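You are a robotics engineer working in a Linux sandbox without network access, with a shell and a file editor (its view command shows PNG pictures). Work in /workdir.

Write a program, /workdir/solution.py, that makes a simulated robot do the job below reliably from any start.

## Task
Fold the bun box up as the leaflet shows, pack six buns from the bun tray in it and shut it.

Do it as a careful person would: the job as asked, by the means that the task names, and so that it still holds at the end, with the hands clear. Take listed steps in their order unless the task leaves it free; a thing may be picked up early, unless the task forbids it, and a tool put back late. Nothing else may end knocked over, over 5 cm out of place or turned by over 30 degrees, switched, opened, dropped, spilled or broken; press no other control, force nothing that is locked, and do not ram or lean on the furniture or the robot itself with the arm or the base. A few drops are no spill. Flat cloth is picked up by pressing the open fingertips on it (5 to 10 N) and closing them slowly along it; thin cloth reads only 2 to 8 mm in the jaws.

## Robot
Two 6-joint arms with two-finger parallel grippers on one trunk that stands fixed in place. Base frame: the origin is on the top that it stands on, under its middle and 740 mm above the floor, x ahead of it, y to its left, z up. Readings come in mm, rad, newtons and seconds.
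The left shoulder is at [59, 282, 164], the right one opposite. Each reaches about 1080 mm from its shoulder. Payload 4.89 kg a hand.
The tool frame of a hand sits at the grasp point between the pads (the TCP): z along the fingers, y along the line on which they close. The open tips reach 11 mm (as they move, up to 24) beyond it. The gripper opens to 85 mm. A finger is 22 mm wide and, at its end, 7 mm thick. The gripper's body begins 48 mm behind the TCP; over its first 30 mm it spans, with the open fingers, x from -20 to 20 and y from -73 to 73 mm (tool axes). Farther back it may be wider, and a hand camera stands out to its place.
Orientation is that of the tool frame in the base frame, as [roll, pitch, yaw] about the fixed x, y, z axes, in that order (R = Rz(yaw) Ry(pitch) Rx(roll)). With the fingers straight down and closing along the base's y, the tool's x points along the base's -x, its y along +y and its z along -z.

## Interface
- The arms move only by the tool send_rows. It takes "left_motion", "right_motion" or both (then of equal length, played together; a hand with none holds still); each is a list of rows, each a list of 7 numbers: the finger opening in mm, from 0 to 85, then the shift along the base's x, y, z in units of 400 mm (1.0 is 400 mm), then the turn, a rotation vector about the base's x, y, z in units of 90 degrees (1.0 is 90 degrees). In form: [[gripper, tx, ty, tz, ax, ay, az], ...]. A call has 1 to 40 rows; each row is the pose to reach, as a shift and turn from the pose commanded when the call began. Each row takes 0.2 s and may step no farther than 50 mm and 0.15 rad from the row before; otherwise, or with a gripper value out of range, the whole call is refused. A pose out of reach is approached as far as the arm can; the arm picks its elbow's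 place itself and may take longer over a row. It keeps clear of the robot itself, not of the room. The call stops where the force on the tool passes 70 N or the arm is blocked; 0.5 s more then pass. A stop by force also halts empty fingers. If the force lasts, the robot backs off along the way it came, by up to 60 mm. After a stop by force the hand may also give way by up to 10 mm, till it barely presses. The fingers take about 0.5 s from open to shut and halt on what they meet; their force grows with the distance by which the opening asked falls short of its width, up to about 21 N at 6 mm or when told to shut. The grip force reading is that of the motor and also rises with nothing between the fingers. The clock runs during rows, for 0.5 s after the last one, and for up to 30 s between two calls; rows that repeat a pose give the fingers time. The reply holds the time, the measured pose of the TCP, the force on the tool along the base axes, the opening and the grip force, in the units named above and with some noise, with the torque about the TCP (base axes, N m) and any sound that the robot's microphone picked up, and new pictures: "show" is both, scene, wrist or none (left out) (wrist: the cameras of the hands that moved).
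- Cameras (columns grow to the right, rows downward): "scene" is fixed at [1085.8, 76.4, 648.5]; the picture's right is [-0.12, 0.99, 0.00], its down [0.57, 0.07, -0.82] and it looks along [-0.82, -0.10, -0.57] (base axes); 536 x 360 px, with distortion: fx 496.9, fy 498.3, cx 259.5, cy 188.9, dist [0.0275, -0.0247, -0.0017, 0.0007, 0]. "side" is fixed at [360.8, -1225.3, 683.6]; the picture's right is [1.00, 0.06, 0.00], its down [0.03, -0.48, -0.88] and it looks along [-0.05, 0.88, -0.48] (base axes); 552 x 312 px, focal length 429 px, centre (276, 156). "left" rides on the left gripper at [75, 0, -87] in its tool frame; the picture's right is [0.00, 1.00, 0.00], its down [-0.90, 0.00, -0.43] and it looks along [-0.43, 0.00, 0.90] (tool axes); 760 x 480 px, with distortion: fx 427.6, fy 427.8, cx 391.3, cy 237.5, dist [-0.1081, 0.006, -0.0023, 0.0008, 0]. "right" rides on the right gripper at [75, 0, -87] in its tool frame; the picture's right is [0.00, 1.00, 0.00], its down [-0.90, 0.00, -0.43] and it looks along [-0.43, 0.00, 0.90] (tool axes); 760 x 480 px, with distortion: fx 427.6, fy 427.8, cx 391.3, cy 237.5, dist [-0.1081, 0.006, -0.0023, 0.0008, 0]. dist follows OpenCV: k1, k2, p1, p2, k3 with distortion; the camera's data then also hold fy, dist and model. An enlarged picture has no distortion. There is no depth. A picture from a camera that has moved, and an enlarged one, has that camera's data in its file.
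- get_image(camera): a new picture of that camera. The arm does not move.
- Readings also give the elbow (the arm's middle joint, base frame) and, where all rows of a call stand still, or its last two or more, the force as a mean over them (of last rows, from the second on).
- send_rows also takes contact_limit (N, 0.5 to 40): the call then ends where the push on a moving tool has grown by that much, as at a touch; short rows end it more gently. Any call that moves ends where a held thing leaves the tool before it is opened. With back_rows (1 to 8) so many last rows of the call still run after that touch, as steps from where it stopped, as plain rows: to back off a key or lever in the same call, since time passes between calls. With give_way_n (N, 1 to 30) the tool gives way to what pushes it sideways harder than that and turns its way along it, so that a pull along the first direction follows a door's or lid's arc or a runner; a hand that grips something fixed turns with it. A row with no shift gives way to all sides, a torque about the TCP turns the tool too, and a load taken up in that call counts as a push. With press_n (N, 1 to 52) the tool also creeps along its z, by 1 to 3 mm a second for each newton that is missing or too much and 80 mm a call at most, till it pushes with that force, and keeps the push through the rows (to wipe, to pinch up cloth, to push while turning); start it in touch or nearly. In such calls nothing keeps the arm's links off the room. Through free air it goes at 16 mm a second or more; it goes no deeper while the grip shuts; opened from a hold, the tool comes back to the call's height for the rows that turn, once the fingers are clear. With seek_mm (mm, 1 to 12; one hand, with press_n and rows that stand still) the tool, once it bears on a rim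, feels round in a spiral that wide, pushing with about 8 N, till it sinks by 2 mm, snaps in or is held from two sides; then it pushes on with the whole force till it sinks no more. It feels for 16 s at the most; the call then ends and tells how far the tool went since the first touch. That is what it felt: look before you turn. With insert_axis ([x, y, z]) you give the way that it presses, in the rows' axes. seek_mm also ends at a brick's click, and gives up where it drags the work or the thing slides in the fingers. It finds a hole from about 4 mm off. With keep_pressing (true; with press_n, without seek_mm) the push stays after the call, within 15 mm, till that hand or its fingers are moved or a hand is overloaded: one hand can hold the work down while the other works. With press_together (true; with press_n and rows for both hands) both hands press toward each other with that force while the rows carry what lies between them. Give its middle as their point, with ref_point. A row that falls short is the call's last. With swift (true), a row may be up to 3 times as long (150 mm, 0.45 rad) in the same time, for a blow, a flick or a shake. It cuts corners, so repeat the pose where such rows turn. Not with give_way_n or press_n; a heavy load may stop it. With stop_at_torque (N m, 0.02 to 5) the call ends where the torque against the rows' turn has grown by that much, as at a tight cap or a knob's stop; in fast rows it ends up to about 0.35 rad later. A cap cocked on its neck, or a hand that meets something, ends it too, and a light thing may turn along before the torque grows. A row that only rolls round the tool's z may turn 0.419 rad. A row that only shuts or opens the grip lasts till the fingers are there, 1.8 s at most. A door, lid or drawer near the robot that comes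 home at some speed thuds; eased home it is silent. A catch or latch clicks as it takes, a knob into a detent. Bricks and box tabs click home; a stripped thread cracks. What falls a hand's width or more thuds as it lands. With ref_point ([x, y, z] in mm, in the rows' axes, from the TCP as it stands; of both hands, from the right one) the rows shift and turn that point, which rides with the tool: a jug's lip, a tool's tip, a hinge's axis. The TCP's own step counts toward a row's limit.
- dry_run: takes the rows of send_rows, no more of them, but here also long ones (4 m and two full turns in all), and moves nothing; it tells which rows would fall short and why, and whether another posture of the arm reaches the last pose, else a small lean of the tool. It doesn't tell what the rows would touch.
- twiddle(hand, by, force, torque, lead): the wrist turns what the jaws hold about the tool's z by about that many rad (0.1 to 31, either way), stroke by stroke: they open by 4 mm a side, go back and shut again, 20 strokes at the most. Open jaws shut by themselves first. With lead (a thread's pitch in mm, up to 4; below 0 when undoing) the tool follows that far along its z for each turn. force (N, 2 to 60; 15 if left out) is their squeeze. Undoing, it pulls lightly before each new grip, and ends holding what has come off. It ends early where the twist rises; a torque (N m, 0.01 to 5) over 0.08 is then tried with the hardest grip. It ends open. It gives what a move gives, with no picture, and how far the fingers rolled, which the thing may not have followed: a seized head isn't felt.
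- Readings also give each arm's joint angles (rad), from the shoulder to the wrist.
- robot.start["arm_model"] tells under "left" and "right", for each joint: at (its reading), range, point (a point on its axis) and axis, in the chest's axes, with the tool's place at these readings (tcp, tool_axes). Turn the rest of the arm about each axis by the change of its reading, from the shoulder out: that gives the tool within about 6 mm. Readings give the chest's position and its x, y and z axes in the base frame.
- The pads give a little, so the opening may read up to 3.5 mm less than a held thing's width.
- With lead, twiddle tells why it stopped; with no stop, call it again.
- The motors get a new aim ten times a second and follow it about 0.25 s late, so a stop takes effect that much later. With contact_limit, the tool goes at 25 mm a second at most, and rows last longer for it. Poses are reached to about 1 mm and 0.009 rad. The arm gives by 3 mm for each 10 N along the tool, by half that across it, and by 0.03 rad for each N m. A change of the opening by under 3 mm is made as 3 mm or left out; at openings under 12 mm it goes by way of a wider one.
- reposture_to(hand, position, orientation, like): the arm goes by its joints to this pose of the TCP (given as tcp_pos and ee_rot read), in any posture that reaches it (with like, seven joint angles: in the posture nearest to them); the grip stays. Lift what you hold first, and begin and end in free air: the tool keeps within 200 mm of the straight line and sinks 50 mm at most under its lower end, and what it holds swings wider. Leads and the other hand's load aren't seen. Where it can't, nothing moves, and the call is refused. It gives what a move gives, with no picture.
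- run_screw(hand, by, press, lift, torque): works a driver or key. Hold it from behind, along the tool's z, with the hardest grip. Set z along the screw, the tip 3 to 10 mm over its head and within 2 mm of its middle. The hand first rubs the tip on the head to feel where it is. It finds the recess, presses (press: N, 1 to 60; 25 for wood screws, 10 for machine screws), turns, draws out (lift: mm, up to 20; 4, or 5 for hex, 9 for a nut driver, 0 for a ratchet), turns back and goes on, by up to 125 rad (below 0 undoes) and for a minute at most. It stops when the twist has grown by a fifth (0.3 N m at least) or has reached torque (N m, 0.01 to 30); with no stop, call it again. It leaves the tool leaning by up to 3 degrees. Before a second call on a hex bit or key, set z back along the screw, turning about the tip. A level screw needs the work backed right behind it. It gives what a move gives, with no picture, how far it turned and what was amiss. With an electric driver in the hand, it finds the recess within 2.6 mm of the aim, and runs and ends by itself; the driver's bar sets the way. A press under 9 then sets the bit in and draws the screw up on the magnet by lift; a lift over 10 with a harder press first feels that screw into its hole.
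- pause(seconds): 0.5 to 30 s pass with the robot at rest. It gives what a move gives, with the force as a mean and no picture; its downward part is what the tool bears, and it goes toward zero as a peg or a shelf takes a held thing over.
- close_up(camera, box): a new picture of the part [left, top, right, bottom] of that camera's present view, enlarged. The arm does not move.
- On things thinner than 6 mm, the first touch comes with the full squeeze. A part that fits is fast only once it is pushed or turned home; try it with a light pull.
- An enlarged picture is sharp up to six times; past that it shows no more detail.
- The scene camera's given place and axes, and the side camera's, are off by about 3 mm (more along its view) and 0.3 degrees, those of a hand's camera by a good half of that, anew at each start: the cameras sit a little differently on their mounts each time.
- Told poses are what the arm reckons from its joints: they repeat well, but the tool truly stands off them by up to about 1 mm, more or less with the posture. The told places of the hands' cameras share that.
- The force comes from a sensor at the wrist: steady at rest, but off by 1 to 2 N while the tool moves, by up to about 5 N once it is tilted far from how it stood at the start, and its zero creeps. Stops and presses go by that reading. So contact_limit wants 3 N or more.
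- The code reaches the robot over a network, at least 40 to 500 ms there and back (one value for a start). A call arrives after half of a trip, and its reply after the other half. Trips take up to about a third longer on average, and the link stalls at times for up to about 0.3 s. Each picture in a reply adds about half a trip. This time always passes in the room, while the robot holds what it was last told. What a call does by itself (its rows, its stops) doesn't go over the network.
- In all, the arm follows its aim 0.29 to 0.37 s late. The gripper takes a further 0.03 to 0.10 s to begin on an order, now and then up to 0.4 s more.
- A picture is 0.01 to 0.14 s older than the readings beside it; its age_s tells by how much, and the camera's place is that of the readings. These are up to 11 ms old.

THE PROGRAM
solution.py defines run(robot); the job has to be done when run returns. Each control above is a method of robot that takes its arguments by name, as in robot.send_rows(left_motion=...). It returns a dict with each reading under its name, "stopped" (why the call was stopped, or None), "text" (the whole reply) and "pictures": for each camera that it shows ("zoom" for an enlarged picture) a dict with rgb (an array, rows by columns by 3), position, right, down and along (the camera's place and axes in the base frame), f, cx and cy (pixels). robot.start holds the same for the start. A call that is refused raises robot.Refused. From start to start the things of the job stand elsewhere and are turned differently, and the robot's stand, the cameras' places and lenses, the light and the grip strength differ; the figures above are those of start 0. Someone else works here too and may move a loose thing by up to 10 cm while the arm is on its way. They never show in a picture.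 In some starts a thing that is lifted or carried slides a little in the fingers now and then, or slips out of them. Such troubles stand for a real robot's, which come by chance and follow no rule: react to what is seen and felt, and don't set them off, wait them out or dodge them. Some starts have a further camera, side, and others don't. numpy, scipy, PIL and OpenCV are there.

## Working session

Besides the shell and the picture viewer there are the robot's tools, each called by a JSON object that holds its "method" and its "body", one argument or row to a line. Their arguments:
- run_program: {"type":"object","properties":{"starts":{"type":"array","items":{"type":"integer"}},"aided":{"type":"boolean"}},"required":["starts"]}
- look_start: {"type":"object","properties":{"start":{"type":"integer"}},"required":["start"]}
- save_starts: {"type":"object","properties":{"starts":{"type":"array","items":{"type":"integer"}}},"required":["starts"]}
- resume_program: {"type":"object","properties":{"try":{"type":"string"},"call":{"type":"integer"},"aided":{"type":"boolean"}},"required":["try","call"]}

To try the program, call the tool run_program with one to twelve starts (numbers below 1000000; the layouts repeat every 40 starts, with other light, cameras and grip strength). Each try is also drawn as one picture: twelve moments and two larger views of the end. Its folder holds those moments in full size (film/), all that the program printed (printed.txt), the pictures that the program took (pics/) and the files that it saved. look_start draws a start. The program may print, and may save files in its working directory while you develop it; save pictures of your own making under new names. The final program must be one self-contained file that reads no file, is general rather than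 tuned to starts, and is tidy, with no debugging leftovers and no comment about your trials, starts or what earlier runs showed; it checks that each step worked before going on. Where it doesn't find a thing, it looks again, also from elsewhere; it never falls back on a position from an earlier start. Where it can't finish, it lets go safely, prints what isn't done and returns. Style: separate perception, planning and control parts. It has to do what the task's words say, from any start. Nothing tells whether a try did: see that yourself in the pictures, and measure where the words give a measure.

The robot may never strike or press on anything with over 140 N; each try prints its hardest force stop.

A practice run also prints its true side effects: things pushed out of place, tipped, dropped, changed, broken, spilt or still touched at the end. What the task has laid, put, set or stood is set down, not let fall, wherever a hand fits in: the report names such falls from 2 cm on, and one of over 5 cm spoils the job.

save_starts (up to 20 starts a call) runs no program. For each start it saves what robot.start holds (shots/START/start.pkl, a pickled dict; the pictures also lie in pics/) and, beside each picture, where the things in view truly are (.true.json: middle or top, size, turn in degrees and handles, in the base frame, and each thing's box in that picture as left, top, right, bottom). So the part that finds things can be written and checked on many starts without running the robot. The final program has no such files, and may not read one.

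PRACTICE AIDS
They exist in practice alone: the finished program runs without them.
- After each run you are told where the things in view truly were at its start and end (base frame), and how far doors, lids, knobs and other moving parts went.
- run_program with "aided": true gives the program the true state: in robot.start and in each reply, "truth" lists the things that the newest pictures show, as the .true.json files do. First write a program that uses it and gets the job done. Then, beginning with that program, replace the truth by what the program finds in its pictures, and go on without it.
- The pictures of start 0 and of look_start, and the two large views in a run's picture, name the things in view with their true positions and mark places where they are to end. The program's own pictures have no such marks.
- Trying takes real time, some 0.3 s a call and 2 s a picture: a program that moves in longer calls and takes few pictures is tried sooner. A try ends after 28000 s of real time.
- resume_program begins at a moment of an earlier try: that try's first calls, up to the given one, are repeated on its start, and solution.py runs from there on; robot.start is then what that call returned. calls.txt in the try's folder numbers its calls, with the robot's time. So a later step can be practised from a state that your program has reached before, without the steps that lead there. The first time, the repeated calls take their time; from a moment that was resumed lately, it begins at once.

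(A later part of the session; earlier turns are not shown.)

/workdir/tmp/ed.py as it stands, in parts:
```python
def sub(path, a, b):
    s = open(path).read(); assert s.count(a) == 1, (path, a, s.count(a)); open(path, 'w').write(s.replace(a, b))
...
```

```bash
cd /workdir && ./lg 067_start450 470 560 | cut -c1-170 | tail -48; grep -a -E "^\[(5[0-9][0-9]|4[89][0-9])\|" runs/067_start450/log.txt | grep -a -E "PLAN|Trying" | cut -c1-120
```

```text
481 travel l 40 [-538.6 112.5 338.6] F [0.5,1.7,0.0] g 48.1 1.5 
483 travel l 40 [-183.9 -33.6 258.6] F [0.1,1.0,-0.6] g 48.1 1.8 
485 travel l 26 [-0.4 32.1 104.6] F [-0.1,1.2,-0.8] g 48.1 1.5 
488 look44 fit [162.5 -177.9 -102.1] share 0.78 sd 2.5 0.3s {}
489 lower l 5 [0.3 31.6 49.4] F [-0.1,0.7,-0.5] g 48.1 0.9 
490 ease_down l 13 [-0. 32. 33.9] F [0.0,0.1,-0.4] g 48.1 1.7 
491 grip l 3 [-0. 32. 33.8] F [0.4,0.5,0.2] g 57.6 0.1 
492 lift l 5 [0.3 32.1 129.9] F [0.2,0.8,-0.3] g 57.6 0.1 
492 PLAN bun left cost 30 lean 0 None [165.8 -177.8 -102.3]
494 travel l 40 [-124.9 36. 214.7] F [-0.5,0.2,-0.8] g 57.6 0.0 
496 travel l 40 [-242.1 16.6 299.8] F [-0.2,0.6,0.0] g 57.6 0.1 
498 travel l 40 [-511.5 161.7 214.7] F [0.1,0.0,0.1] g 57.6 0.2 
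500 travel l 40 [-544.9 210.9 209.6] F [-0.7,0.9,-0.5] g 57.6 0.1 
502 travel l 40 [-539.8 262. 217.7] F [-0.8,0.4,-0.2] g 57.6 0.1 
504 travel l 11 [-538.9 273.6 220.] F [-0.1,0.6,-0.8] g 57.6 0.1 
506 travel r 7 [746.8 56.5 219.9] F [-0.3,-0.7,1.3] g 0.0 15.9 
508 travel l 10 [-330.3 119.7 124.8] F [0.2,0.5,-0.2] g 70.7 0.0 
509 BUNS 2 of 0 [([347.0,121.0],[]),([273.0,167.0],[])]
510 lower l 5 [-330.9 118.1 58.1] F [-0.2,0.3,0.1] g 70.7 0.0 
511 ease_down l 13 [-331. 117.5 33.9] F [0.3,0.4,0.4] g 70.7 0.1 
512 grip l 3 [-331. 117.4 34.2] F [-0.3,0.5,0.3] g 48.8 2.1 r3: the held thing left the tool 
513 grip l 1 [-331. 117.3 34.3] F [-0.4,0.1,0.8] g 47.5 1.1 
514 lift l 4 [-331. 117.1 100.] F [-0.1,0.0,-0.5] g 47.5 1.7 
516 travel l 11 [-642.6 145.8 219.9] F [-0.1,-0.3,0.1] g 47.5 1.6 
518 travel l 40 [-231.6 32.1 127.9] F [0.0,0.3,0.4] g 47.5 0.9 
520 travel l 24 [-58.7 -23.5 105.] F [-0.2,0.7,-0.3] g 47.5 0.8 
523 look46 fit [163.3 -179.7 -102.4] share 0.72 sd 3.3 0.3s {}
524 lower l 5 [-57.4 -22.1 48.9] F [-0.3,0.4,-0.5] g 47.5 1.0 
525 ease_down l 13 [-58.3 -23. 34.7] F [-0.3,0.3,2.0] g 47.5 1.8 
526 grip l 3 [-58.1 -23. 33.5] F [-0.2,0.0,0.5] g 57.6 0.1 
527 lift l 5 [-58.2 -23.2 130.] F [0.1,0.7,-0.6] g 57.6 0.0 
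527 PLAN bun left cost 30 lean 0 None [165.8 -177.8 -102.3]
529 travel l 40 [-101.8 19.5 219.] F [-0.9,0.4,0.4] g 57.6 0.0 
531 travel l 40 [-291.9 178. 301.9] F [-1.0,0.9,0.9] g 57.6 0.1 
533 travel l 40 [-618.9 209.4 352.2] F [-0.3,0.3,1.3] g 57.6 0.1 
535 travel l 40 [-569.8 172.4 266.7] F [0.1,0.7,0.6] g 57.6 0.1 
537 travel l 24 [-546.6 150.5 219.7] F [0.2,0.5,0.6] g 57.6 0.0 
539 travel r 3 [745.1 58.1 219.8] F [0.1,-1.0,1.0] g 0.0 16.1 
541 travel l 10 [-302.5 202.2 125.1] F [0.3,0.8,0.4] g 70.4 0.1 
542 BUNS 1 of 0 [([423.0,73.0],[])]
543 lower l 5 [-302.2 199.6 58.] F [-0.3,0.4,0.2] g 70.4 0.0 
544 ease_down l 13 [-303. 199.4 34.1] F [0.2,0.4,0.2] g 70.4 0.0 
545 grip l 3 [-303. 199.4 34.3] F [0.3,0.3,1.0] g 48.1 1.3 
546 lift l 4 [-303.2 199. 99.9] F [-0.5,0.3,-0.6] g 48.1 1.0 
548 travel l 12 [-546. 150.1 330.1] F [-0.3,0.0,-0.2] g 48.1 1.5 
550 travel r 6 [756.5 -73.3 220.4] F [-0.3,-1.2,1.4] g 0.0 15.8 
552 travel l 40 [-585.6 142.8 272.3] F [-0.4,0.5,0.6] g 47.2 0.1 r10: the held thing left the tool heard: thud,thud,thud
560 Trying again: the left hand: r10: the held thing left the tool; the commanded pose is now the measured one.
[492|1340|2692] PLAN bun left cost 30 lean 0 None [ 165.8 -177.8 -102.3]
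[527|1490|3022] PLAN bun left cost 30 lean 0 None [ 165.8 -177.8 -102.3]
[560|1622|3268] Trying again: the left hand: stopped in row 10 (left hand): the held thing left the tool; the commanded 
[599|1741|3496] PLANNED 2 True cost 78 0s
[599|1741|3496] PLAN bun left cost 28 lean 0 None [ 162.1 -179.  -102.3]
```

```bash
cd /workdir && cat src/00_head.py src/10_box.py src/50_arms.py
```

```text
"""Folds the bun box up, packs six buns in it and shuts it.

Lengths are in mm and angles in degrees. The parts, in this order: the models of the box and
the arms, perception, planning, control, and the job that ties them together.
"""
import copy
import itertools
import re
from collections import Counter, namedtuple
from contextlib import contextmanager, suppress

import cv2
import numpy as np
from scipy.sparse import csr_matrix
from scipy.sparse.csgraph import dijkstra
from scipy.spatial.transform import Rotation

X, Y, UP = np.eye(3)
DOWN = -UP
HANDS = ('left', 'right')


class Trouble(Exception):
    """A step did not go as planned."""


class NoRoom(Trouble):
    """The planner finds no way."""


class Blocked(Trouble):
    """A move cannot be made. If the controller refuses it, `bodies` are the arms as they would stand."""

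    def __init__(self, why, *bodies):
        super().__init__(why)
        self.bodies = bodies


def other(hand):
    return HANDS[hand == 'left']


def sin(degrees):
    return np.sin(np.radians(degrees))


def cos(degrees):
    return np.cos(np.radians(degrees))


def wrap(degrees):
    return (degrees + 180) % 360 - 180


def vec(*values):
    return np.array(values, float)


def dot(a, b):
    return np.einsum('...i,...i->...', a, b)


def norm(v):
    return np.sqrt(dot(v, v))


def unit(v):
    v = np.asarray(v, float)
    return v / (norm(v)[..., None] + 1e-12)


def in_parts(function, batch):
    """Applies a function to a large batch part by part, which spares memory."""
    return np.concatenate([function(part) for part in np.array_split(batch, 1 + len(batch) // 1000)])


def turn(axis, degrees):
    return Rotation.from_rotvec(unit(axis) * np.radians(degrees)).as_matrix()


def heading(degrees):
    return np.stack([cos(degrees), sin(degrees), 0 * np.asarray(degrees)], -1)


def yaw_matrix(degrees):
    x = heading(degrees)
    return np.stack([x, np.cross(UP, x), np.broadcast_to(UP, x.shape)], -1)


def to_world(spot, points):
    """Points of a frame that lies on the table at spot (x, y, yaw), in the base frame."""
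    return np.asarray(points, float) @ yaw_matrix(spot[2]).T + vec(spot[0], spot[1], 0)


def to_local(spot, points):
    return (np.asarray(points, float) - vec(spot[0], spot[1], 0)) @ yaw_matrix(spot[2])


# ---------------------------------------------------------------- model: the things of the job

# The box frame lies under the middle of the box's floor, with y toward the lid. A panel turns up
# about the line that lies `hinge` along `out` in the flat blank.
Panel = namedtuple('Panel', 'parent out hinge outline')

CARD = 3
BUN_RADIUS, BUN_LEVEL = 26, 23  # of its body, and the height at which it shows widest
TRAY_HALF, TRAY_FLOOR = vec(100, 145), 4
TRAY_PLACES = np.array([(x, y, 0) for x in (-45, 45) for y in (-90, 0, 90)], float)
LEAFLET_HALF_WIDTH, LEAFLET_LENGTH, LEAFLET_LEAN = 210, 300, 28
SIDES = {'left': -1, 'right': 1}
ENDS = {'front': -1, 'back': 1}


def symmetric(*half):
    return np.array(half + tuple((-x, y) for x, y in half[::-1]), float)


def blank_panels():
    panels = {
        'floor': Panel(None, Y, 0, symmetric((99, -74), (99, 74))),
        'front': Panel('floor', -Y, 74, symmetric((99, -125), (99, -74))),
        'rim': Panel('front', -Y, 125, symmetric((97, -132), (97, -125))),
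        'inner': Panel('rim', -Y, 132, symmetric((94.5, -179.5), (97, -132))),
        'back': Panel('floor', Y, 74, symmetric((99, 74), (99, 124.5))),
        'lid': Panel('back', Y, 124.5, symmetric((95.5, 124.5), (95.5, 263))),
        'flap': Panel('lid', Y, 263, symmetric((90, 263), (78.5, 305.5))),
    }
    for side, sx in SIDES.items():
        panels[f'{side} wall'] = Panel('floor', sx * X, 99, vec(sx, 1) * vec(
            (99, -71), (150.5, -71), (150.5, 71), (99, 71)))
        panels[f'{side} wing'] = Panel('lid', sx * X, 95, vec(sx, 1) * vec(
            (95, 130), (120, 147), (138.5, 177), (138.5, 240), (95, 257)))
        for end, sy in ENDS.items():
            panels[f'{side} {end} ear'] = Panel(f'{side} wall', sy * Y, 71, vec(sx, sy) * vec(
                (103, 71), (149, 71), (149, 113), (138, 129.5), (103, 129.5)))
    return panels


PANELS = blank_panels()


def panel_frames(folds):
    """For each panel, the turn and shift that take it from the flat blank to its place."""
    frames = {}
    for name, (parent, out, hinge, _) in PANELS.items():
        R, t = frames.get(parent, (np.eye(3), np.zeros(3)))
        if folds.get(name):
            own, pivot = turn(np.cross(out, UP), folds[name]), out * hinge + UP * CARD / 2
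            R, t = R @ own, t + R @ (pivot - own @ pivot)
        frames[name] = R, t
    return frames


def on_panel(frame, points, level=CARD / 2):
    R, t = frame
    return np.asarray(points) @ R[:, :2].T + level * R[:, 2] + t


def along_outline(outline, step):
    """Points along a polygon, and its direction at each."""
    points, ways = [], []
    for a, b in zip(outline, np.roll(outline, -1, 0)):
        count = max(1, round(norm(b - a) / step))
        points += [a + (b - a) * (i + 0.5) / count for i in range(count)]
        ways += [unit(b - a)] * count
    return np.array(points), np.array(ways)
# ---------------------------------------------------------------- control: the arms

MOST_ROWS, MOST_TURN = 40, 0.14
CAMERAS = (*HANDS, 'scene')


def rotation_between(one, two):
    return Rotation.from_matrix(two.R @ one.R.T).as_rotvec()


def as_rows(start, poses):
    return [[float(number) for number in (pose.gap, *(pose.p - start.p) / 400,
                                          *rotation_between(start, pose) * 2 / np.pi)]
            for pose in poses]


def spaced(start, poses, step):
    """The poses, with more between them where they lie farther apart than a row may go."""
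    rows = []
    for pose in poses:
        shift, rotation = pose.p - start.p, rotation_between(start, pose)
        count = max(1, int(np.ceil(max(norm(shift) / step, norm(rotation) / MOST_TURN) - 1e-6)))
        rows += [Pose(start.p + shift * part, Rotation.from_rotvec(rotation * part).as_matrix()
                      @ start.R, pose.gap) for part in np.arange(1, count + 1) / count]
        start = pose
    return rows


class Arms:
    """Moves the hands by poses in the base frame, and reads the robot's senses."""

    def __init__(self, robot):
        self.robot, self.reply, self.heard = robot, robot.start, ''
        self.aim = {hand: self.measured(hand) for hand in HANDS}
        self.greys = {camera: [] for camera in CAMERAS}

    def measured(self, hand):
        return Pose(vec(*self.reply[f'{hand}_tcp_pos']),
                    Rotation.from_euler('xyz', self.reply[f'{hand}_ee_rot']).as_matrix(),
                    float(np.clip(self.reply[f'{hand}_finger_gap'], 0, 85)))

    def force(self, hand):
        return vec(*self.reply[f'{hand}_force'])

    def holds(self, hand):
        """Whether the open jaws squeeze something. A light grip may read as none for a moment."""
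        for _ in range(4):
            if self.reply[f'{hand}_finger_force'] > 0.45:
                return True
            self.wait(0.5)
        return False

    def settle(self, hand):
        """Counts the next move from where the hand is, which makes up for what it is off."""
        self.aim[hand] = self.measured(hand)._replace(gap=self.aim[hand].gap)

    def check_reach(self, hand, rows, text):
        """Raises Blocked if the controller's reply tells of a row that falls short."""
        if short := re.search(r'(?:out of reach|fall short).*?\(row (\d+): ([^;)]*)', text):
            raise Blocked(f'{short[2]} ({hand} hand)', Arm(hand, rows[int(short[1]) - 1]).body,
                          Arm(other(hand), self.aim[other(hand)]).body)

    def ask(self, hand, rows):
        """Makes sure, without moving, that the controller takes the hand through the rows."""
        reply = self.robot.dry_run(**{f'{hand}_motion': as_rows(self.aim[hand], rows)})
        self.check_reach(hand, rows, reply['text'])

    def try_out(self, hand, poses):
        rows = spaced(self.aim[hand], poses, 20)
        self.ask(hand, [rows[int(i)] for i in np.linspace(0, len(rows) - 1, min(len(rows), MOST_ROWS))])

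    def call(self, hand, rows, asking=False, **options):
        """Sends as many of the rows as go in one call. Gives the rest, and why it stopped."""
        aim = self.aim[hand]
        sent = list(itertools.takewhile(lambda row: norm(rotation_between(aim, row)) < 2.6,
                                        rows[:MOST_ROWS]))
        try:
            if asking:
                self.ask(hand, sent)
            self.reply = self.robot.send_rows(**{f'{hand}_motion': as_rows(aim, sent)}, **options)
        except self.robot.Refused as refusal:
            raise Trouble(f'a move was refused: {refusal}') from refusal
        text, stopped = self.reply['text'], self.reply['stopped'] or ''
        self.heard += ' '.join(re.findall('heard:(.*)', text))
        row = re.search(r'row (\d+)', stopped)
        done = int(row[1]) if row else len(sent)
        self.aim[hand] = rows[done - 1]
        short = any(float(shift) > 2.5 or float(angle) > 0.1
                    for shift, angle in re.findall(r'short by ([\d.]+) mm and ([\d.]+) rad', text))
        if stopped or short or 'press_n' in options:
            self.settle(hand)
        if short:
            self.check_reach(hand, sent, text)
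        return rows[done - bool(stopped):], stopped

    def move(self, hand, poses, step=45, holding=False, **options):
        """Moves through the poses. With a contact_limit, tells whether the hand met something."""
        for _ in range(12):
            poses, stopped = self.call(hand, spaced(self.aim[hand], poses, step), **options)
            if 'as much as was asked' in stopped:
                return True
            if stopped and ('left the tool' not in stopped or holding and not self.holds(hand)):
                break
            if not poses:
                return False
        raise Trouble(f'the {hand} hand: {stopped}')

    def fly(self, hand, poses, step=45, holding=False, **options):
        """A move that ends in free air."""
        self.move(hand, poses, step, holding, **options)
        self.settle(hand)

    def lower(self, hand, pose, holding=False):
        """Goes over a pose, and down to it more slowly."""
        over = pose._replace(p=vec(*pose.p[:2], max(self.aim[hand].p[2], pose.p[2] + 12)))
        near = spaced(over, [shifted(pose, 12 * UP)], 28)
        self.fly(hand, [over, *near, *spaced(near[-1], [pose], 6)], holding=holding)

    def ease_down(self, hand, pose, last):
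        """Goes down to a pose, feeling its way over the last stretch. Tells whether it met something."""
        self.lower(hand, shifted(pose, last * UP))
        return self.move(hand, [pose], last / 12, contact_limit=3)

    def lift(self, hand, height, holding=False):
        """Goes straight up, slowly at first."""
        pose = self.aim[hand]
        self.fly(hand, [shifted(pose, 6 * UP), shifted(pose, 16 * UP),
                        hover(shifted(pose, 16 * UP), height)], 35, holding)

    def grip(self, hand, gap):
        """Sets the jaws' opening and gives what they then measure."""
        self.move(hand, [self.aim[hand]._replace(gap=gap)] * 3)
        return self.measured(hand).gap

    def press(self, hand, force, **options):
        """Presses straight down."""
        before = self.force(hand)[2]
        for _ in range(3):
            self.move(hand, [self.aim[hand]] * 5, press_n=force, insert_axis=[0, 0, -1], **options)
            if self.force(hand)[2] - before > 0.6 * force:
                return
        raise Trouble(f'the {hand} hand finds nothing to press on')

    def wait(self, seconds):
        self.reply = self.robot.pause(seconds=seconds)

    def views(self, cameras=CAMERAS):
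        bodies = {hand: Arm(hand, self.measured(hand)).body for hand in HANDS}
        views = []
        for camera in cameras:
            blockers = join(MAST, *PEDESTAL.values(), *(
                some(body, np.r_[:WRIST, HAND + 3:FINGERS + 2]) if hand == camera else body
                for hand, body in bodies.items()))
            picture = self.robot.get_image(camera=camera)['pictures'][camera]
            views.append(View(picture, blockers, 1.5 if camera in HANDS else 4, self.greys[camera]))
            self.greys[camera].append(views[-1].grey)
        return views
```

```bash
cd /workdir && cat src/52_skills.py; sed -n 1,223p src/42_ways.py
```

```text
# ---------------------------------------------------------------- control: working the card

BUN_GRIP = 47  # the jaws' opening that holds a bun without denting it
SET_TIME = 10  # seconds for which a crease is held past its place, so that it stays


class Worker:
    """One hand at the box. It takes poses in the box frame, put right by what it has felt."""

    def __init__(self, arms, hand, spot):
        self.arms, self.hand, self.spot, self.offset = arms, hand, spot, np.zeros(3)

    def placed(self, pose):
        return shifted(placed(self.spot, pose), self.offset)

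    def move(self, poses, step, **options):
        return self.arms.move(self.hand, [self.placed(pose) for pose in poses], step, **options)

    def lower(self, pose):
        self.arms.lower(self.hand, self.placed(pose))

    def try_out(self, way):
        self.arms.try_out(self.hand, [self.placed(Pose(*pose)) for pose in zip(*way.poses)])

    def leave(self, way):
        self.arms.lift(self.hand, way.poses.p[0, 2])

    def outward(self, way):
        return yaw_matrix(self.spot[2]) @ way.out

    def feel_table(self, way):
        """Feels for the table beside the card's edge. It is not there where the card overhangs."""
        touch = way.at(0, way.radius)
        self.lower(shifted(way.start, max(way.early(), 0) * way.out))
        on_table = self.move([shifted(touch, 8 * way.out + 2.5 * DOWN)], 1.2, contact_limit=3)
        self.offset[2] = self.arms.aim[self.hand].p[2] - touch.p[2]
        if self.offset[2] > 2.3:
            raise Trouble('the finger came down on the card')
        return on_table

    def bear_on_edge(self, way):
        """Brings the side of the fingertip against the card's edge, reaching a little below it.

        An edge that lies on the table is first eased off it; the crease keeps it there. One that
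        overhangs is felt for with the very tip, as the finger is thicker above that.
        """
        on_table, outward = self.feel_table(way), self.outward(way)
        if way.ajar > way.STEEP:
            return
        free, rise = self.arms.force(self.hand), (0 if on_table else 1.8) * UP
        if not on_table:
            self.move([shifted(way.at(0, way.radius + 9), rise)] * 2, 3)
        for _ in range(4):
            self.move([shifted(way.at(0, way.radius - 7), rise)], 1.5, contact_limit=4)
            self.offset += ((self.arms.aim[self.hand].p - self.placed(way.at(0, way.radius)).p)
                            @ outward * outward)
            if on_table:
                eased = [way.at(angle, way.radius - 3) for angle in (0, 0, 0, 1, 2, 3, 3.5, 3.5)]
                self.move(eased + [way.at(angle, way.radius + 3) for angle in (3.5, 3.5, 0, 0)], 2)
            else:
                self.move([way.at(0, way.radius + 2)] * 2, 2)
            self.move([way.at(0, way.radius - 3)] * 3, 2)
            if (self.arms.force(self.hand) - free) @ outward > 5:
                return
            if self.offset @ outward < -12:
                break
        raise Trouble("the finger does not find the card's edge")

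    def hold(self, way, force):
        if isinstance(way, Pinch):
            self.pinch(way)
        else:
            self.lower(way.above)
            self.arms.press(self.hand, force, keep_pressing=True)

    def pinch(self, way):
        self.lower(way.down)
        if not 0.5 < self.arms.grip(self.hand, 0) < 14:
            raise Trouble('the jaws did not get the wall')

    def let_go(self, way):
        if isinstance(way, Pinch):
            self.arms.grip(self.hand, way.down.gap)
        self.leave(way)

    def slide_edge(self, way, goal):
        """Goes down until the jaws are round the leaflet's edge, takes it to a spot and lets it go."""
        try:
            if self.move([way.down], 5, contact_limit=4):
                raise Trouble('a finger met the leaflet')
            if not 0.3 < self.arms.grip(self.hand, 0) < 36:
                raise Trouble('the jaws did not get the leaflet')
            self.spot = goal
            self.move([way.down._replace(gap=0)] * 2, 8)
        finally:
            self.arms.grip(self.hand, way.down.gap)
            self.arms.fly(self.hand, [hover(self.arms.aim[self.hand], way.poses.p[0, 2])], 20)

    def swing(self, way):
        """Folds a flat panel up and past its place, from where it springs back."""
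        self.bear_on_edge(way)
        angles = np.r_[0, 2, 5, 9, 14:way.peak:23j, way.peak]
        self.move([way.at(angle, way.radius - 3 - min(angle, 30) / 30) for angle in angles], 6)
        if way.peak > 120:
            self.arms.wait(SET_TIME)
        back = [way.at(angle, way.radius - 3) for angle in np.linspace(way.peak, 100, 6)]
        self.move(back + [way.at(100, way.radius + 10)], 12)

    def turn_ear(self, way):
        self.lower(way.at(way.BEHIND))
        self.move([way.at(angle) for angle in np.r_[way.BEHIND:way.PEAK:29j, way.PEAK]], 9)
        self.arms.wait(SET_TIME)
        self.move([way.at(angle) for angle in np.r_[way.PEAK:way.CLEAR:7j, way.CLEAR]], 15)

    def lock_front(self, way):
        """Raises the front wall, rolls its top over the ears and pushes the tabs into their slots."""
        self.bear_on_edge(way)
        self.move([way.raised(angle) for angle in np.r_[0, 1.5, 3, 5, 7:45:10j]], 9)
        self.offset[2] = 0
        self.move([way.raised(angle) for angle in np.r_[50:90:9j, 90]]
                  + [way.rolled_over(angle) for angle in np.r_[8:80:11j, 80]], 12)
        self.move([way.rolled_over(80, gap) for gap in (12, 22, 32, 42, 46, 46)], 45)
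        self.move([way.tucked(*place) for place in way.TUCK], 4)
        self.arms.heard = ''
        self.snap_in(way)
        self.arms.grip(self.hand, 25)
        self.arms.lift(self.hand, 95)
        self.lower(way.jaws(-70.5, -70.5, 59))
        self.arms.press(self.hand, 20)
        if 'click' not in self.arms.heard:
            raise Trouble('the front wall did not lock')

    def snap_in(self, way):
        """The tabs scrape over the floor: the arm helps the jaws until the two walls lie together."""
        self.move([way.jaws(-76.5, -52, 5)] * 2 + [way.jaws(-76, -58, 5, 0)] * 4, 4)
        for push in (18, 26, 34):
            if self.arms.measured(self.hand).gap < 11.5:
                break
            rows = [shifted(self.arms.aim[self.hand], rise * UP) for rise in np.linspace(0, 2.5, 10)]
            self.arms.move(self.hand, rows, press_n=push, insert_axis=list(self.outward(way)))
        self.move([way.jaws(-78.5, -62.5, 6, 0)] * 3, 4)

    def raise_back(self, way):
        """Takes the lid and the back wall up by the flap, and lets them spring back."""
        self.lower(way.start)
        self.move([way.at(3, way.radius)], 6)
        angles = np.r_[3, 4, 6:way.peak:27j, way.peak]
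        self.move([way.at(angle, way.radius - angle / 25) for angle in angles], 15)
        self.arms.wait(SET_TIME)
        self.move([way.at(angle, way.radius - 4) for angle in np.r_[105:52:14j]]
                  + [way.at(52, way.radius + 25)], 20)

    def lay_lid(self, way):
        """Lays the lid over until its flap hangs just before the front wall."""
        self.lower(way.start)
        self.move([way.laying(angle) for angle in np.r_[way.lid:160:37j, 160]], 10)

    def back_up(self, stop, worker, way):
        """Pushes the box a little ahead, so that the other hand knows just where it is."""
        self.lower(stop.at(45))
        self.move([stop.at(5)], 12)
        for ahead in (stop.AHEAD / 2, stop.AHEAD):
            self.move([stop.at(-ahead)] * 2, 3)
            pushed = self.arms.measured(self.hand).p - self.placed(stop.at(0)).p
            forward = yaw_matrix(self.spot[2]) @ Y
            worker.offset = pushed @ forward * forward
            worker.move([way.laying(160)], 3)

    def straddle(self, way, places, farther=0):
        self.move([way.straddling(y + farther, *rest) for y, *rest in places], 2)

    def tuck_flap(self, way):
        """Draws the flap in and dips it behind the front wall; farther in, if it meets the wall's top."""
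        free = self.arms.force(self.hand)[2]
        self.straddle(way, way.DRAW_IN)
        for farther in (0, 3, 6):
            self.straddle(way, way.DIP, farther)
            if self.arms.force(self.hand)[2] - free < 15:
                return self.straddle(way, way.RELEASE)
            self.straddle(way, way.DIP[:1], farther)
        raise Trouble('the flap does not go in')

    def press_lid(self, way):
        """Presses the lid down until its creases have set."""
        free = self.arms.force(self.hand)[2]
        for place in way.PRESS:
            self.straddle(way, [place])
            if self.arms.force(self.hand)[2] - free > 10:
                raise Trouble('the lid does not go down')
        self.arms.wait(SET_TIME)
        self.move([shifted(way.straddling(*way.PRESS[-1]), 14 * UP)], 3)
# ---------------------------------------------------------------- planning: the ways of the hands
# Each class below is one way for a hand to do one step, in the box frame. Its `poses` mark out
# the room that the hand needs; the first of them hovers over the start.

HOVER = 175
STANDING = {'wall': 91, 'ear': 86, 'wing': 92, 'flap': 54}


def hover(pose, height=HOVER):
    return pose._replace(p=vec(*pose.p[:2], max(height, pose.p[2])))


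def leaning(toward, degrees):
    """The way that the fingers point when the hand leans toward a side."""
    return DOWN * cos(degrees) - toward * sin(degrees)


class Way:
    poses = None
    cost = 0
    holding = 28  # newtons with which the other hand has to press the box down
    alone = 0  # how many of the poses come before the other hand joins in
    bears = np.zeros((1, 3))  # points that need the table under them
    line = None  # a point on the line along which the hand pushes, and the line's normal
    touch = None  # where the fingertip comes down, and the card's edge beside it

    def beside(self, hold):
        """How far the push passes by the place at which the other hand holds."""
        return abs((hold.point - self.line[0]) @ self.line[1]) if self.line else 0


class Swing(Way):
    """A shut fingertip bears on the free edge of a flat panel and swings it round its crease."""

    THICKER = 6.5  # the finger is so much thicker above its very tip
    STEEP = 25  # a panel that stands ajar by more than this is pushed up without feeling for its edge
    ajar = 0  # an earlier try may have left the panel at an angle

    def __init__(self, name, radius, peak, offset, closing, lean):
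        self.out, self.radius, self.peak = PANELS[name].out, radius, peak
        along = np.cross(UP, self.out)
        self.crease = self.out * PANELS[name].hinge + offset + 1.3 * UP
        self.R = tool_axes(leaning(along, lean), turn(UP, closing) @ along)
        deep, wide = (11, 7) if closing % 180 == 0 else (7, 11)
        self.corner = (self.R[:, 2] * tip_reach(0) - self.out * deep
                       + np.sign(lean) * wide * leaning(along, lean - 90))
        edge = self.crease + self.out * radius
        self.start = self.bearing(edge + 8 * self.out + 4 * UP)
        self.poses = stack([hover(self.start), self.start, self.at(60, radius),
                            self.at(peak, radius), hover(self.at(100, radius + 12))])
        self.cost = 3 * abs(lean) + 25 * (closing % 180 > 0)
        self.bears, self.line = self.crease[None], (self.crease, along)
        self.touch = (edge + (8 + deep) * self.out, edge)

    def bearing(self, point):
        """The pose with the fingertip's leading lower corner at a point."""
        return Pose(point - self.corner, self.R, 0)

    def early(self):
        """How much sooner the finger meets the edge because the panel stands ajar."""
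        if self.radius * sin(self.ajar) < 6 or self.ajar > self.STEEP:
            return 0
        return self.THICKER - self.radius * (1 - cos(self.ajar))

    def at(self, angle, radius):
        return self.bearing(self.crease + radius * (self.out * cos(angle) + UP * sin(angle))
                            + 1.3 * (self.out * sin(angle) - UP * cos(angle))
                            + self.early() * max(0, 1 - angle / 16) * self.out)


class FrontSwing(Swing):
    """The front wall is swung up and its top rolled over; the jaws then pinch the inner wall in."""

    TUCK = ((-5, 38, -82), (-5, 38, -82), (5, 38, -82), (12, 39, -81), (20, 40, -79), (30, 42, -77),
            (38, 43, -76.5), (45, 44, -76.5), (52, 48, -76.5), (61, 54, -76.5), (61, 54, -76.5))
    holding = 40

    def __init__(self, offset, closing):
        super().__init__('front', 105.5, 90, offset, closing, 0)
        self.cost, self.x = 0, offset[0]
        self.poses = stack([hover(self.start), self.start, self.at(50, 105), self.at(90, 105),
                            self.rolled_over(80), self.jaws(-82, -29, 57), self.jaws(-77, -39, 5),
                            hover(self.jaws(-83, -58, 5))])

    def jaws(self, outer, inner, height, gap=None):
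        """The pose with the pads at these two places along y."""
        wide = inner - outer
        return Pose(vec(self.x, (outer + inner) / 2, height + tip_reach(wide)), self.R,
                    wide if gap is None else gap)

    def raised(self, angle):
        return shifted(self.at(angle, 105.5 - np.interp(angle, (0, 12, 55, 90), (0, 1.3, 1.3, 2))), 2.5 * Y)

    def rolled_over(self, angle, gap=0):
        radius = 52 - angle / 22.5
        inner = -78.5 + radius * sin(angle) - 1.5 * cos(angle)
        return self.jaws(inner - gap, inner, 52.5 + radius * cos(angle) + 1.5 * sin(angle))

    def tucked(self, angle, radius, outer):
        """One finger outside the front wall, the other on the inner wall, which hangs at this angle."""
        return self.jaws(outer, -67 + radius * cos(angle) + 1.5 * sin(angle),
                         52.5 - radius * sin(angle) + 1.5 * cos(angle))


class BackSwing(Swing):
    """A fingertip that leans back bears on the flap, and swings the lid and the back wall up as one."""

    def __init__(self, offset, closing):
        super().__init__('back', 197, 109, offset, closing, 0)
        self.R, self.corner = turn(X, -22) @ self.R, turn(X, -22) @ self.corner
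        self.start = self.at(3, 228)
        self.poses = stack([hover(self.start), self.start, self.at(3, 197), self.at(45, 195),
                            self.at(80, 194), self.at(109, 193), hover(self.at(52, 222), 260)])
        self.bears = np.array([self.crease, self.crease - 100 * Y])
        self.line = self.touch = None


class EarPush(Way):
    """The side of a shut fingertip turns an ear in, low down and past its place."""

    BEHIND, PEAK, CLEAR = -62, 144, 68

    def __init__(self, sx, sy, flip):
        self.crease, self.out, self.inward = vec(99 * sx, 71 * sy, 9), sy * Y, -sx * X
        self.flip = flip
        self.poses = stack([hover(self.at(self.BEHIND))]
                           + [self.at(angle) for angle in (self.BEHIND, -20, 0, 20, 40, 60, 90, 144)]
                           + [hover(self.at(self.CLEAR))])

    def behind(self, angle):
        return self.out * sin(angle) - self.inward * cos(angle)

    def at(self, angle):
        normal = self.behind(angle)
        z = unit(DOWN - 0.1 * normal)
        R = tool_axes(z, np.cross(z, self.flip * self.behind(np.clip(angle, -20, 90))))
        beside = CARD / 2 + 11 * abs(normal @ R[:, 0]) + 7 * abs(normal @ R[:, 1])
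        return tip_at(self.crease + 38 * self.behind(angle + 90) + beside * normal, R)


class LidPush(Way):
    """The open jaws straddle the lid: the rear finger lays it over, the front one tucks the flap.

    The paths give the inner corners of the front and the rear fingertip as (y, z, y, z).
    """

    DRAW_IN = ((-88, 83, -3, 83), (-78, 79.5, 2, 82), (-68, 77, 6, 81.5), (-58, 73, 8, 80.5))
    DIP = ((-58, 73, 8, 80.5), (-58.5, 67, 7, 74), (-59.5, 61.5, 6, 67), (-59.5, 61.5, 6, 67))
    RELEASE = ((-64, 62, 6, 67), (-69, 63, 6, 67), (-74, 64, 6, 67), (-78.5, 64, 6, 67))
    PRESS = ((-80, 60, 5, 60), (-81, 57, 4, 53), (-81, 57, 4, 53))
    alone = 3

    def __init__(self, flip, folds):
        self.flip, self.wall, self.lid = flip, folds['back'], folds['back'] + folds['lid']
        self.start = shifted(self.laying(self.lid), 28 * Y)
        pushed = [shifted(self.straddling(*place), -Backstop.AHEAD * Y)
                  for place in (self.DRAW_IN[-1], self.DIP[-1], self.PRESS[-1])]
        self.poses = stack([hover(self.start, 265), self.start, self.laying(125), self.laying(160),
                            *pushed, hover(pushed[-1])])
        self.bears = np.array([(x, y, 0) for x in (-90, 90) for y in (-90, 65)])

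    def laying(self, lid):
        """The back wall comes up first, while the lid goes over to this angle from the table."""
        wall = np.interp(lid, (self.lid, min(self.lid + 60, 160)), (self.wall, 90))
        radius = np.interp(lid, (51, 93, 112, 140), (122, 125, 125, 120))
        y = 74 + 50.5 * cos(wall) + radius * cos(lid) + 1.5 * sin(lid)
        z = 1.5 + 50.5 * sin(wall) + radius * sin(lid) - 1.5 * cos(lid)
        return self.straddling(y - 85, z, y, z)

    def straddling(self, *corners):
        front, rear = vec(0, *corners[:2]), vec(0, *corners[2:])
        R = tool_axes(np.cross(rear - front, X), self.flip * (rear - front))
        return tip_at((front + rear) / 2, R, min(85, norm(rear - front)))


class Pack(Way):
    """The jaws set the buns down, with the fingers in the gaps between them."""

    PLACES = np.array([(x, y, 0) for y in (32, -23) for x in (-58, 58, 0)], float)

    def __init__(self, closing):
        self.R = tool_axes(DOWN, heading(closing))
        self.poses = stack([hover(around_bun(vec(0, -23, 0), self.R), 130)]
                           + [around_bun(place, self.R) for place in self.PLACES])
        self.bears = np.array([(x, y, 0) for x in (-70, 70) for y in (-45, 55)])


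def around_bun(bun, R, floor=CARD + 1):
    """The fingertips reach a little below the widest part of a bun that lies on a floor this high."""
    return tip_at(vec(*bun[:2], floor + 9.5), R, 52)


class Hold(Way):
    """The shut fingertips press a flat panel down on the table."""

    def __init__(self, point, toward, lean, closing):
        self.point = vec(*point, CARD)
        self.down = tip_at(self.point, tool_axes(leaning(heading(toward), lean),
                                                 heading(toward + closing)))
        self.above = shifted(self.down, (5 + 11 * sin(lean)) * UP)
        self.poses = stack([hover(self.down, 125), self.down])
        self.cost, self.bears = abs(lean - 15), self.point[None]


class Pinch(Way):
    """The jaws pinch a standing wall."""

    def __init__(self, point, across, lean, height):
        R = tool_axes(leaning(np.cross(UP, across), lean), across)
        self.down = tip_at(vec(*point, height), R)._replace(gap=36)
        self.poses = stack([hover(self.down, 125), self.down])
        self.lean, self.cost = lean, 2 * abs(lean)


class Drag(Way):
    """The open fingertips press on the flat blank and take it along."""

    def __init__(self, y, closing):
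        self.down = tip_at(vec(0, y, CARD), tool_axes(DOWN, heading(closing)), 60)
        self.poses = stack([hover(self.down, 125), self.down])
        self.lean, self.cost = 0, abs(y - 30) / 2
```

```bash
cd /workdir/tmp && python3 - <<'E'
from ed import *
sub(W,"ajar = 0  # an earlier try may have left the panel at an angle","ajar = 0  # the angle at which the panel stands to begin with")
E
cd .. && cat src/30_view.py; sed -n 1,72p src/32_room.py; sed -n 268,330p src/42_ways.py
```

```text
# ---------------------------------------------------------------- perception

CARD_TINT = vec(0.17, 0.26)  # log(red / green) and log(green / blue) of the card; a bun has twice that


def grey_tint(tint, light, earlier):
    """The tint of the grey things in a picture. Where card fills it, the camera's earlier tints tell."""
    lit = tint[light >= min(np.log(70), np.percentile(light, 95))]
    low, high = np.percentile(lit.sum(1), (10, 35))
    grey = np.median(lit[(lit.sum(1) >= low) & (lit.sum(1) <= high)], 0)
    usual = np.median(earlier or [grey], 0)
    return grey if (grey - usual).sum() < 0.3 * CARD_TINT.sum() else usual


class View:
    """A picture without distortion. `brown` is 0 on grey things, 1 on card and about 2 on a bun."""

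    def __init__(self, picture, blockers, error, greys=()):
        self.origin = vec(*picture['position'])
        self.axes = np.column_stack([picture[key] for key in ('right', 'down', 'along')])
        self.focal = vec(picture['f'], picture.get('fy', picture['f']))
        self.centre = vec(picture['cx'], picture['cy'])
        self.blockers, self.error = blockers, error
        rgb = np.float32(picture['rgb'])
        if picture.get('dist') is not None:
            K = np.diag([*self.focal, 1])
            K[:2, 2] = self.centre
            rgb = cv2.undistort(rgb, K, vec(*picture['dist']))
        self.size = vec(*rgb.shape[1::-1])
        logs = np.log(cv2.GaussianBlur(rgb, (0, 0), 0.7) + 6)
        self.light = logs.mean(2)
        tint = logs[..., :2] - logs[..., 1:]
        self.grey = grey_tint(tint, self.light, greys)
        tint -= self.grey
        self.brown = np.float32(np.minimum(tint.sum(2) / CARD_TINT.sum(),
                                           tint[..., 0] / CARD_TINT[0] + 0.4))

    def project(self, points, mount=None):
        """Pixels of points; mount shifts and turns the camera in its own axes."""
        p = (points - self.origin) @ self.axes
        if mount is not None:
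            p = p - mount[:3] - np.cross(np.radians(mount[3:]), p - mount[:3])
        return p[..., :2] / np.maximum(p[..., 2:], 10) * self.focal + self.centre

    def frames(self, pixels):
        return ((pixels > 3) & (pixels < self.size - 4)).all(-1)

    def sees(self, points):
        """Which points are in the picture and not hidden by the robot."""
        seen = self.frames(self.project(points)) & ((points - self.origin) @ self.axes[:, 2] > 30)
        ends = points[seen][:, None]
        rays = Capsules(ends * 0 + self.origin, ends, vec(0))
        seen[seen] = clearance(rays, self.blockers) > 4
        return seen

    def uncovered(self):
        """An image that is 1 where the robot is not in the picture."""
        pixels = np.stack(np.meshgrid(*(np.arange(4, size, 8) for size in self.size)), -1)
        ends = self.origin + 2000 * np.dstack([(pixels - self.centre) / self.focal,
                                               np.ones(pixels.shape[:2])]) @ self.axes.T
        rays = Capsules(0 * ends[..., None, :] + self.origin, ends[..., None, :], vec(0))
        return cv2.resize(np.uint8(clearance(rays, self.blockers) > 4), self.brown.shape[::-1])

    def from_above(self, image, height, step):
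        """An image as it lies on a level plane, and where it shows that plane."""
        seen = np.uint8(self.sees(table_grid(height, 10)))
        pixels = self.project(table_grid(height, step))
        seen = cv2.resize(cv2.erode(seen, None), pixels.shape[1::-1]) > 0
        return sample(image, pixels), seen & self.frames(pixels)


TABLE_LOW, TABLE_HIGH = vec(-500, -800), vec(900, 800)


def table_grid(height, step):
    """Points over the robot's surroundings, indexed by x and y."""
    x, y = np.meshgrid(*(np.arange(low + step / 2, high, step)
                         for low, high in zip(TABLE_LOW, TABLE_HIGH)), indexing='ij')
    return np.stack([x, y, 0 * x + height], -1)


def sample(image, pixels):
    pixels = np.float32(np.clip(pixels, -9, 9999))
    return cv2.remap(image, pixels[..., 0], pixels[..., 1], cv2.INTER_LINEAR,
                     borderMode=cv2.BORDER_REPLICATE)


def box_solids(spot, folds):
    """The corners of each panel."""
    return [to_world(spot, np.vstack([on_panel(frame, PANELS[name].outline, level)
                                      for level in (0, CARD)]))
            for name, frame in panel_frames(folds).items()]


def filled(shape, clouds):
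    mask = np.zeros(shape, np.uint8)
    for cloud in clouds:
        hull = cv2.convexHull(np.int32(np.clip(cloud, -5000, 5000) * 8))
        cv2.fillConvexPoly(mask, hull, 1, shift=3)
    return mask


def search_box(views, folds, near=(200, 0)):
    """The spot at which the box's shape covers the card in the views best."""
    step, half = 5, 90
    maps = []
    for view in views:
        brown, seen = view.from_above(view.brown, CARD, step)
        maps.append(np.float32(np.clip(1 - 2.5 * abs(brown - 1), -1, 1) * seen))
    best = (-np.inf, None)
    for yaw in range(0, 360, 5):
        solids, score = box_solids((*near, yaw), folds), 0
        for view, card in zip(views, maps):
            eye = view.origin
            shadows = [eye + (s - eye) * (eye[2] - CARD) / np.maximum(eye[2] - s[:, 2:], 40)
                       for s in solids]
            inside = filled((2 * half + 1,) * 2, [(s[:, 1::-1] - near[::-1]) / step + half
                                                  for s in shadows])
            pattern = 2 * np.float32(inside) - cv2.dilate(inside, np.ones((11, 11)))
            score = score + cv2.filter2D(card, -1, pattern, borderType=cv2.BORDER_CONSTANT)
        at = np.unravel_index(score.argmax(), score.shape)
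        best = max(best, (score[at], (*(TABLE_LOW + (vec(*at) + 0.5) * step), yaw)))
    return vec(*best[1])


OUTLINES = {name: along_outline(panel.outline, 6) for name, panel in PANELS.items()}


def outline_points(spot, folds):
    """Points along the panels' edges: on the underside, on the top, and a little farther along."""
    parts = []
    for name, frame in panel_frames(folds).items():
        points, ways = OUTLINES[name]
        parts.append([on_panel(frame, points, 0), on_panel(frame, points, CARD),
                      on_panel(frame, points + ways, 0)])
    return to_world(spot, np.concatenate(parts, 1))


def silhouette(view, spot, folds, mount):
    """The edge points that stand against the background: level, index, pixel and outward normal."""
    points = outline_points(spot, folds)
    under, top, farther = pixels = view.project(points, mount)
    mask = filled(view.brown.shape, [view.project(s, mount) for s in box_solids(spot, folds)])
    index = np.tile(np.flatnonzero(view.sees(points[1])), 2)
    normal = unit(farther - under)[index, ::-1] * vec(1, -1)
    normal[len(index) // 2:] *= -1
    level = np.int_(dot((top - under)[index], normal) > 0)
    at = pixels[level, index]
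    if not len(at):
        return level, index, at, normal
    beside = at[:, None] + normal[:, None] * vec(2.5, 5, 8)[:, None]
    keep = (sample(mask, beside) == 0).all(1) & view.frames(beside).all(1)
    return level[keep], index[keep], at[keep], normal[keep]


def edge_offsets(view, at, normal, reach):
    """How far out along each normal the card ends, and whether it does so within reach."""
    steps = np.arange(-reach - 3, reach + 4.)
    line = at[:, None] + normal[:, None] * steps[:, None]
    brown = np.clip(sample(view.brown, line), 0, 1.2)
    inner, outer = (brown[:, :-6] + brown[:, 1:-5]) / 2, (brown[:, 5:-1] + brown[:, 6:]) / 2
    drop = (inner - outer) * (inner > 0.7) * (outer < 0.6) * view.frames(line[:, 3:-3])
    slope = brown[:, 2:-4] - brown[:, 4:-2]
    best = (drop * (1 + slope) * (1 - 0.3 * abs(steps[3:-3]) / reach)).argmax(1)
    rows = np.arange(len(at))
    window = brown[rows[:, None], best[:, None] + np.arange(1, 6)]
    share = (window - outer[rows, best, None]) / np.maximum(drop[rows, best, None], 0.1)
    return steps[best + 3] + share.sum(1) - 2.5, drop[rows, best] > 0.35


Fit = namedtuple('Fit', 'spot folds share error')


def fit_box(views, spot, folds, loose, reaches=(24, 16, 8, 4, 3)):
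    """Fits the box's silhouette to the views. `loose` tells how far each free fold may be off."""
    names, size = list(loose), 3 + len(loose)
    start = np.concatenate([spot, [folds.get(name, 0) for name in names], np.zeros(6 * len(views))])
    spread = np.concatenate([(40, 40, 15), list(loose.values())]
                            + [np.repeat((view.error, view.error / 10), 3) for view in views])
    state = start.copy()

    def shape(values):
        return values[:3], {**folds, **dict(zip(names, values[3:]))}

    for reach in reaches:
        nudged = [outline_points(*shape(state[:size] + 0.1 * e)) for e in np.eye(size)]
        points = outline_points(*shape(state[:size]))
        slopes, misses, wanted = [np.zeros((0, len(state)))], [np.zeros(0)], 0
        for i, view in enumerate(views):
            own = slice(size + 6 * i, size + 6 * i + 6)
            level, index, at, normal = silhouette(view, *shape(state[:size]), state[own])
            if not len(at):
                continue
            offset, found = edge_offsets(view, at, normal, reach)
            moved = [view.project(p[level, index], state[own]) for p in nudged]
            moved += [view.project(points[level, index], state[own] + 0.1 * e) for e in np.eye(6)]
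            slope = np.zeros((len(at), len(state)))
            slope[:, np.r_[:size, own]] = dot(np.array(moved) - at, normal).T / 0.1
            slopes.append(slope[found])
            misses.append(offset[found])
            wanted += len(at)
        slope, miss = np.vstack(slopes), np.concatenate(misses)
        change = np.zeros(len(state))
        for scale in (reach, reach / 2, reach / 4, reach / 4):
            weight = 1 / (1 + ((miss - slope @ change) / scale) ** 2) ** 2 / reach ** 2
            doubt = np.linalg.inv(slope.T * weight @ slope + np.diag(spread ** -2.))
            change = doubt @ (slope.T * weight @ miss + (start - state) / spread ** 2)
        state += change
    share = np.sum(abs(miss - slope @ change) < 2) / (wanted + 10)
    return Fit(*shape(state[:size]), share, np.sqrt(doubt[0, 0] + doubt[1, 1] + 4 * doubt[2, 2]))


def shows_rather(views, spot, folds, instead):
    """From -1 to 1: how much more the views show the box with these folds than with the others."""
    votes = [np.zeros(0)]
    for view in views:
        one, two = (filled(view.brown.shape, [view.project(s) for s in box_solids(spot, shape)])
                    for shape in (folds, instead))
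        for shape, mask, sign in ((folds, one > two, 1), (instead, two > one, -1)):
            points = outline_points(spot, shape)[1]
            points = np.vstack([points, (points + np.roll(points, 5, 0)) / 2])
            points = points[view.sees(points)]
            if len(points):
                pixels = view.project(points)[:, None] + 4 * heading(np.arange(0, 360, 60))[:, :2]
                telling = (sample(cv2.erode(np.uint8(mask), None), pixels) > 0) & view.frames(pixels)
                votes.append(sign * np.sign(sample(view.brown, pixels)[telling] - 0.55) / view.error)
    votes = np.concatenate(votes)
    return votes.sum() / (abs(votes).sum() + 5)


def in_ring(image, step, inner, outer):
    """The mean of a map between two distances from each of its points."""
    span = np.arange(-44, 45, step)
    radius = np.hypot(*np.meshgrid(span, span))
    ring = (radius >= inner) & (radius < outer)
    return cv2.filter2D(np.float32(image), -1, ring / ring.sum(), borderType=cv2.BORDER_CONSTANT)


def search_tray(views):
    """The tray's spot, from the pattern of its buns, and how clearly each bun shows."""
    step, best = 4, (-np.inf,)
    maps = [view.from_above(view.brown, BUN_LEVEL, step) for view in views]
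    crust = (sum(np.clip(4 * (brown - 1.3), -1, 1) * seen for brown, seen in maps)
             / (sum(seen for _, seen in maps) + 0.1))
    scores = 0.6 * in_ring(crust, step, 0, 28) - 0.4 * in_ring(crust, step, 35, 44)
    for yaw in range(0, 180, 2):
        shifts = np.int_(np.round(to_world((0, 0, yaw), TRAY_PLACES)[:, :2] / step))
        each = np.array([np.roll(scores, -shift, (0, 1)) for shift in shifts])
        total = np.maximum(each, 0).sum(0)
        i, j = np.unravel_index(total.argmax(), total.shape)
        best = max(best, (total[i, j], i, j, yaw, list(each[:, i, j])))
    return vec(*(TABLE_LOW + (vec(*best[1:3]) + 0.5) * step), best[3]), vec(*best[4])


def on_wall(view, box, point):
    """Whether the ray through a point meets a wall of the box, whose shade is as brown as a bun."""
    ray = point - view.origin
    ends = [view.origin + ray * (height - view.origin[2]) / ray[2] for height in (0, 52)]
    inside = (abs(to_local(box, ends))[:, :2] < (97, 70)).all(1)
    return inside[0] != inside[1]


def find_buns(view, box, likely=()):
    """The buns that a close view shows, the clearest first: brown discs with specks of sugar.

    Near the `likely` places a fainter one counts too, as it may have fallen on its face.
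    """
    step, buns = 2, []
    near = np.any([norm((table_grid(0, step) - place)[..., :2]) < 130 for place in likely], 0)
    brown, seen = view.from_above(view.brown, BUN_LEVEL, step)
    plain = cv2.morphologyEx(brown, cv2.MORPH_CLOSE, np.ones((5, 5)))
    crust = np.float32(np.clip(4 * (plain - 1.55), -1, 1) * seen)
    specks = np.clip(plain - brown - 0.2, 0, 0.5) * seen * (plain > 1.3)
    sugar = np.clip((in_ring(specks, step, 0, 20) - in_ring(specks, step, 22, 30)) / 0.08, -1, 1)
    while True:
        disc = 0.8 * in_ring(crust, step, 18, 31) - 0.2 * in_ring(crust, step, 35, 42)
        scores = disc + 0.25 * cv2.GaussianBlur(sugar, (0, 0), 2) + 0.16 * near
        if scores.max() < 0.7:
            return [bun for bun in buns if not on_wall(view, box, bun + BUN_LEVEL * UP)]
        i, j = np.unravel_index(scores.argmax(), scores.shape)
        buns.append(vec(*(TABLE_LOW + (vec(i, j) + 0.5) * step), 0))
        cv2.circle(crust, (int(j), int(i)), BUN_RADIUS // step, -1, -1)


def follow_tray(tray, before, now):
    """Where the tray stands now: it has been moved if its buns have moved as one."""
    if min(len(before), len(now)) < 2:
        return tray
    shifts = vec(5, 5, 3) * list(itertools.product(range(-22, 23), range(-22, 23), range(-8, 9)))
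    spots = tray + shifts
    places = to_local(tray, before) @ yaw_matrix(spots[:, 2]).swapaxes(1, 2) + (spots * (1, 1, 0))[:, None]
    misses = np.minimum(norm(places[:, :, None] - np.array(now)).min(1), 15).sum(1)
    return spots[np.argmin(misses + 14 * shifts.any(1) + norm(shifts) / 20)]


def shows_bun(view, place):
    """From -1 to 1: how much a close view shows a bun at a place."""
    points = place + BUN_LEVEL * UP + np.vstack([r * heading(np.arange(0, 360, 15)) for r in (15, 22)])
    return np.mean(np.sign(sample(view.brown, view.project(points)[None]) - 1.55) * view.sees(points))

        apart = [clearance(holding, hand_capsules(Pose(*pose))).min(1) for pose in zip(*work.poses)]
        fits = np.min(apart[work.alone:], 0) > ARMS_APART
        return np.flatnonzero(fits & [work.beside(hold) <= 31 for hold in self.holds])

    def only(self, work, hold):
        step = copy.copy(self)
        step.works = [work]
        if hold:
            step.holds, step.holding, step.pairs = [hold], stack([hold.poses]), [[0]]
        return step


def holds_at(xs, ys):
    return [Hold(point, toward, lean, closing) for point in itertools.product(xs, ys)
            for toward in range(0, 360, 45) for lean in (12, 24, 36)
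            for closing in range(0, 360, 90)]


def swings(name, radius, peak, offsets):
    return [Swing(name, radius, peak, offset, closing, lean) for offset in offsets
            for closing in (0, 180) for lean in (0, -18, 18)]


def pinches(walls, height):
    return [Pinch(point, flip * across, lean, height) for point, across in walls
            for flip in (1, -1) for lean in (0, -25, 25)]


def grips_of(folds):
    """The ways to take the box along."""
    walls = [((99 * sx, 0), X) for side, sx in SIDES.items() if f'{side} wall' in folds]
    walls += [((0, -70.5), Y)] * ('inner' in folds)
    return pinches(walls, 36) or [Drag(y, closing) for y in (-20, 30, 80)
                                  for closing in range(0, 360, 90)]


def make_step(name, folds):
    """The step that folds this panel when the box has these folds."""
    words = name.split()
    sx, kind = SIDES.get(words[0]), words[-1]
    if kind == 'wall':
        ears = {f'{words[0]} {end} ear': -33 for end in ENDS}
        return Step(name, swings(name, 50.5, 160, [y * Y for y in (0, -35, 35)]),
                    holds_at((-55 * sx, -30 * sx), (-30, 0, 30)), folds,
                    {name: STANDING[kind], **ears}, [{name: 10}, {name: 50}])
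    if kind == 'ear':
        return Step(name, [EarPush(sx, ENDS[words[1]], flip) for flip in (1, -1)],
                    holds_at((-50 * sx, 0, 50 * sx), (-40, 30, 100)), folds, {name: STANDING[kind]})
    if kind == 'front':
        return Step(name, [FrontSwing(x * X, closing) for x in (0, -15, 15) for closing in (90, 270)],
                    holds_at((-30, 0, 30), (25, 35)), folds,
                    {'front': 90, 'rim': 85, 'inner': 95}, [{name: 5}, {name: 50}])
    if kind == 'wing':
        return Step(name, swings(name, 44, 155, [y * Y for y in (205, 220)]),
                    holds_at((-50 * sx, -25 * sx), (180, 200, 220)), folds,
                    {name: STANDING[kind]}, [{name: 10}])
    if kind == 'flap':
        return Step(name, swings(name, 42, 106, [x * X for x in (0, -35, 35)]),
                    holds_at((-30, 0, 30), (160, 175)), folds, {name: STANDING[kind]}, [{name: 10}])
    if kind == 'back':
        return Step(name, [BackSwing(x * X, closing) for x in (0, -30, 30) for closing in (0, 180)],
                    pinches([((x, -70.5), Y) for x in (0, -45, 45)], 28), folds,
                    {'back': 44, 'lid': 9}, [{name: 5}, {name: 25}])
```

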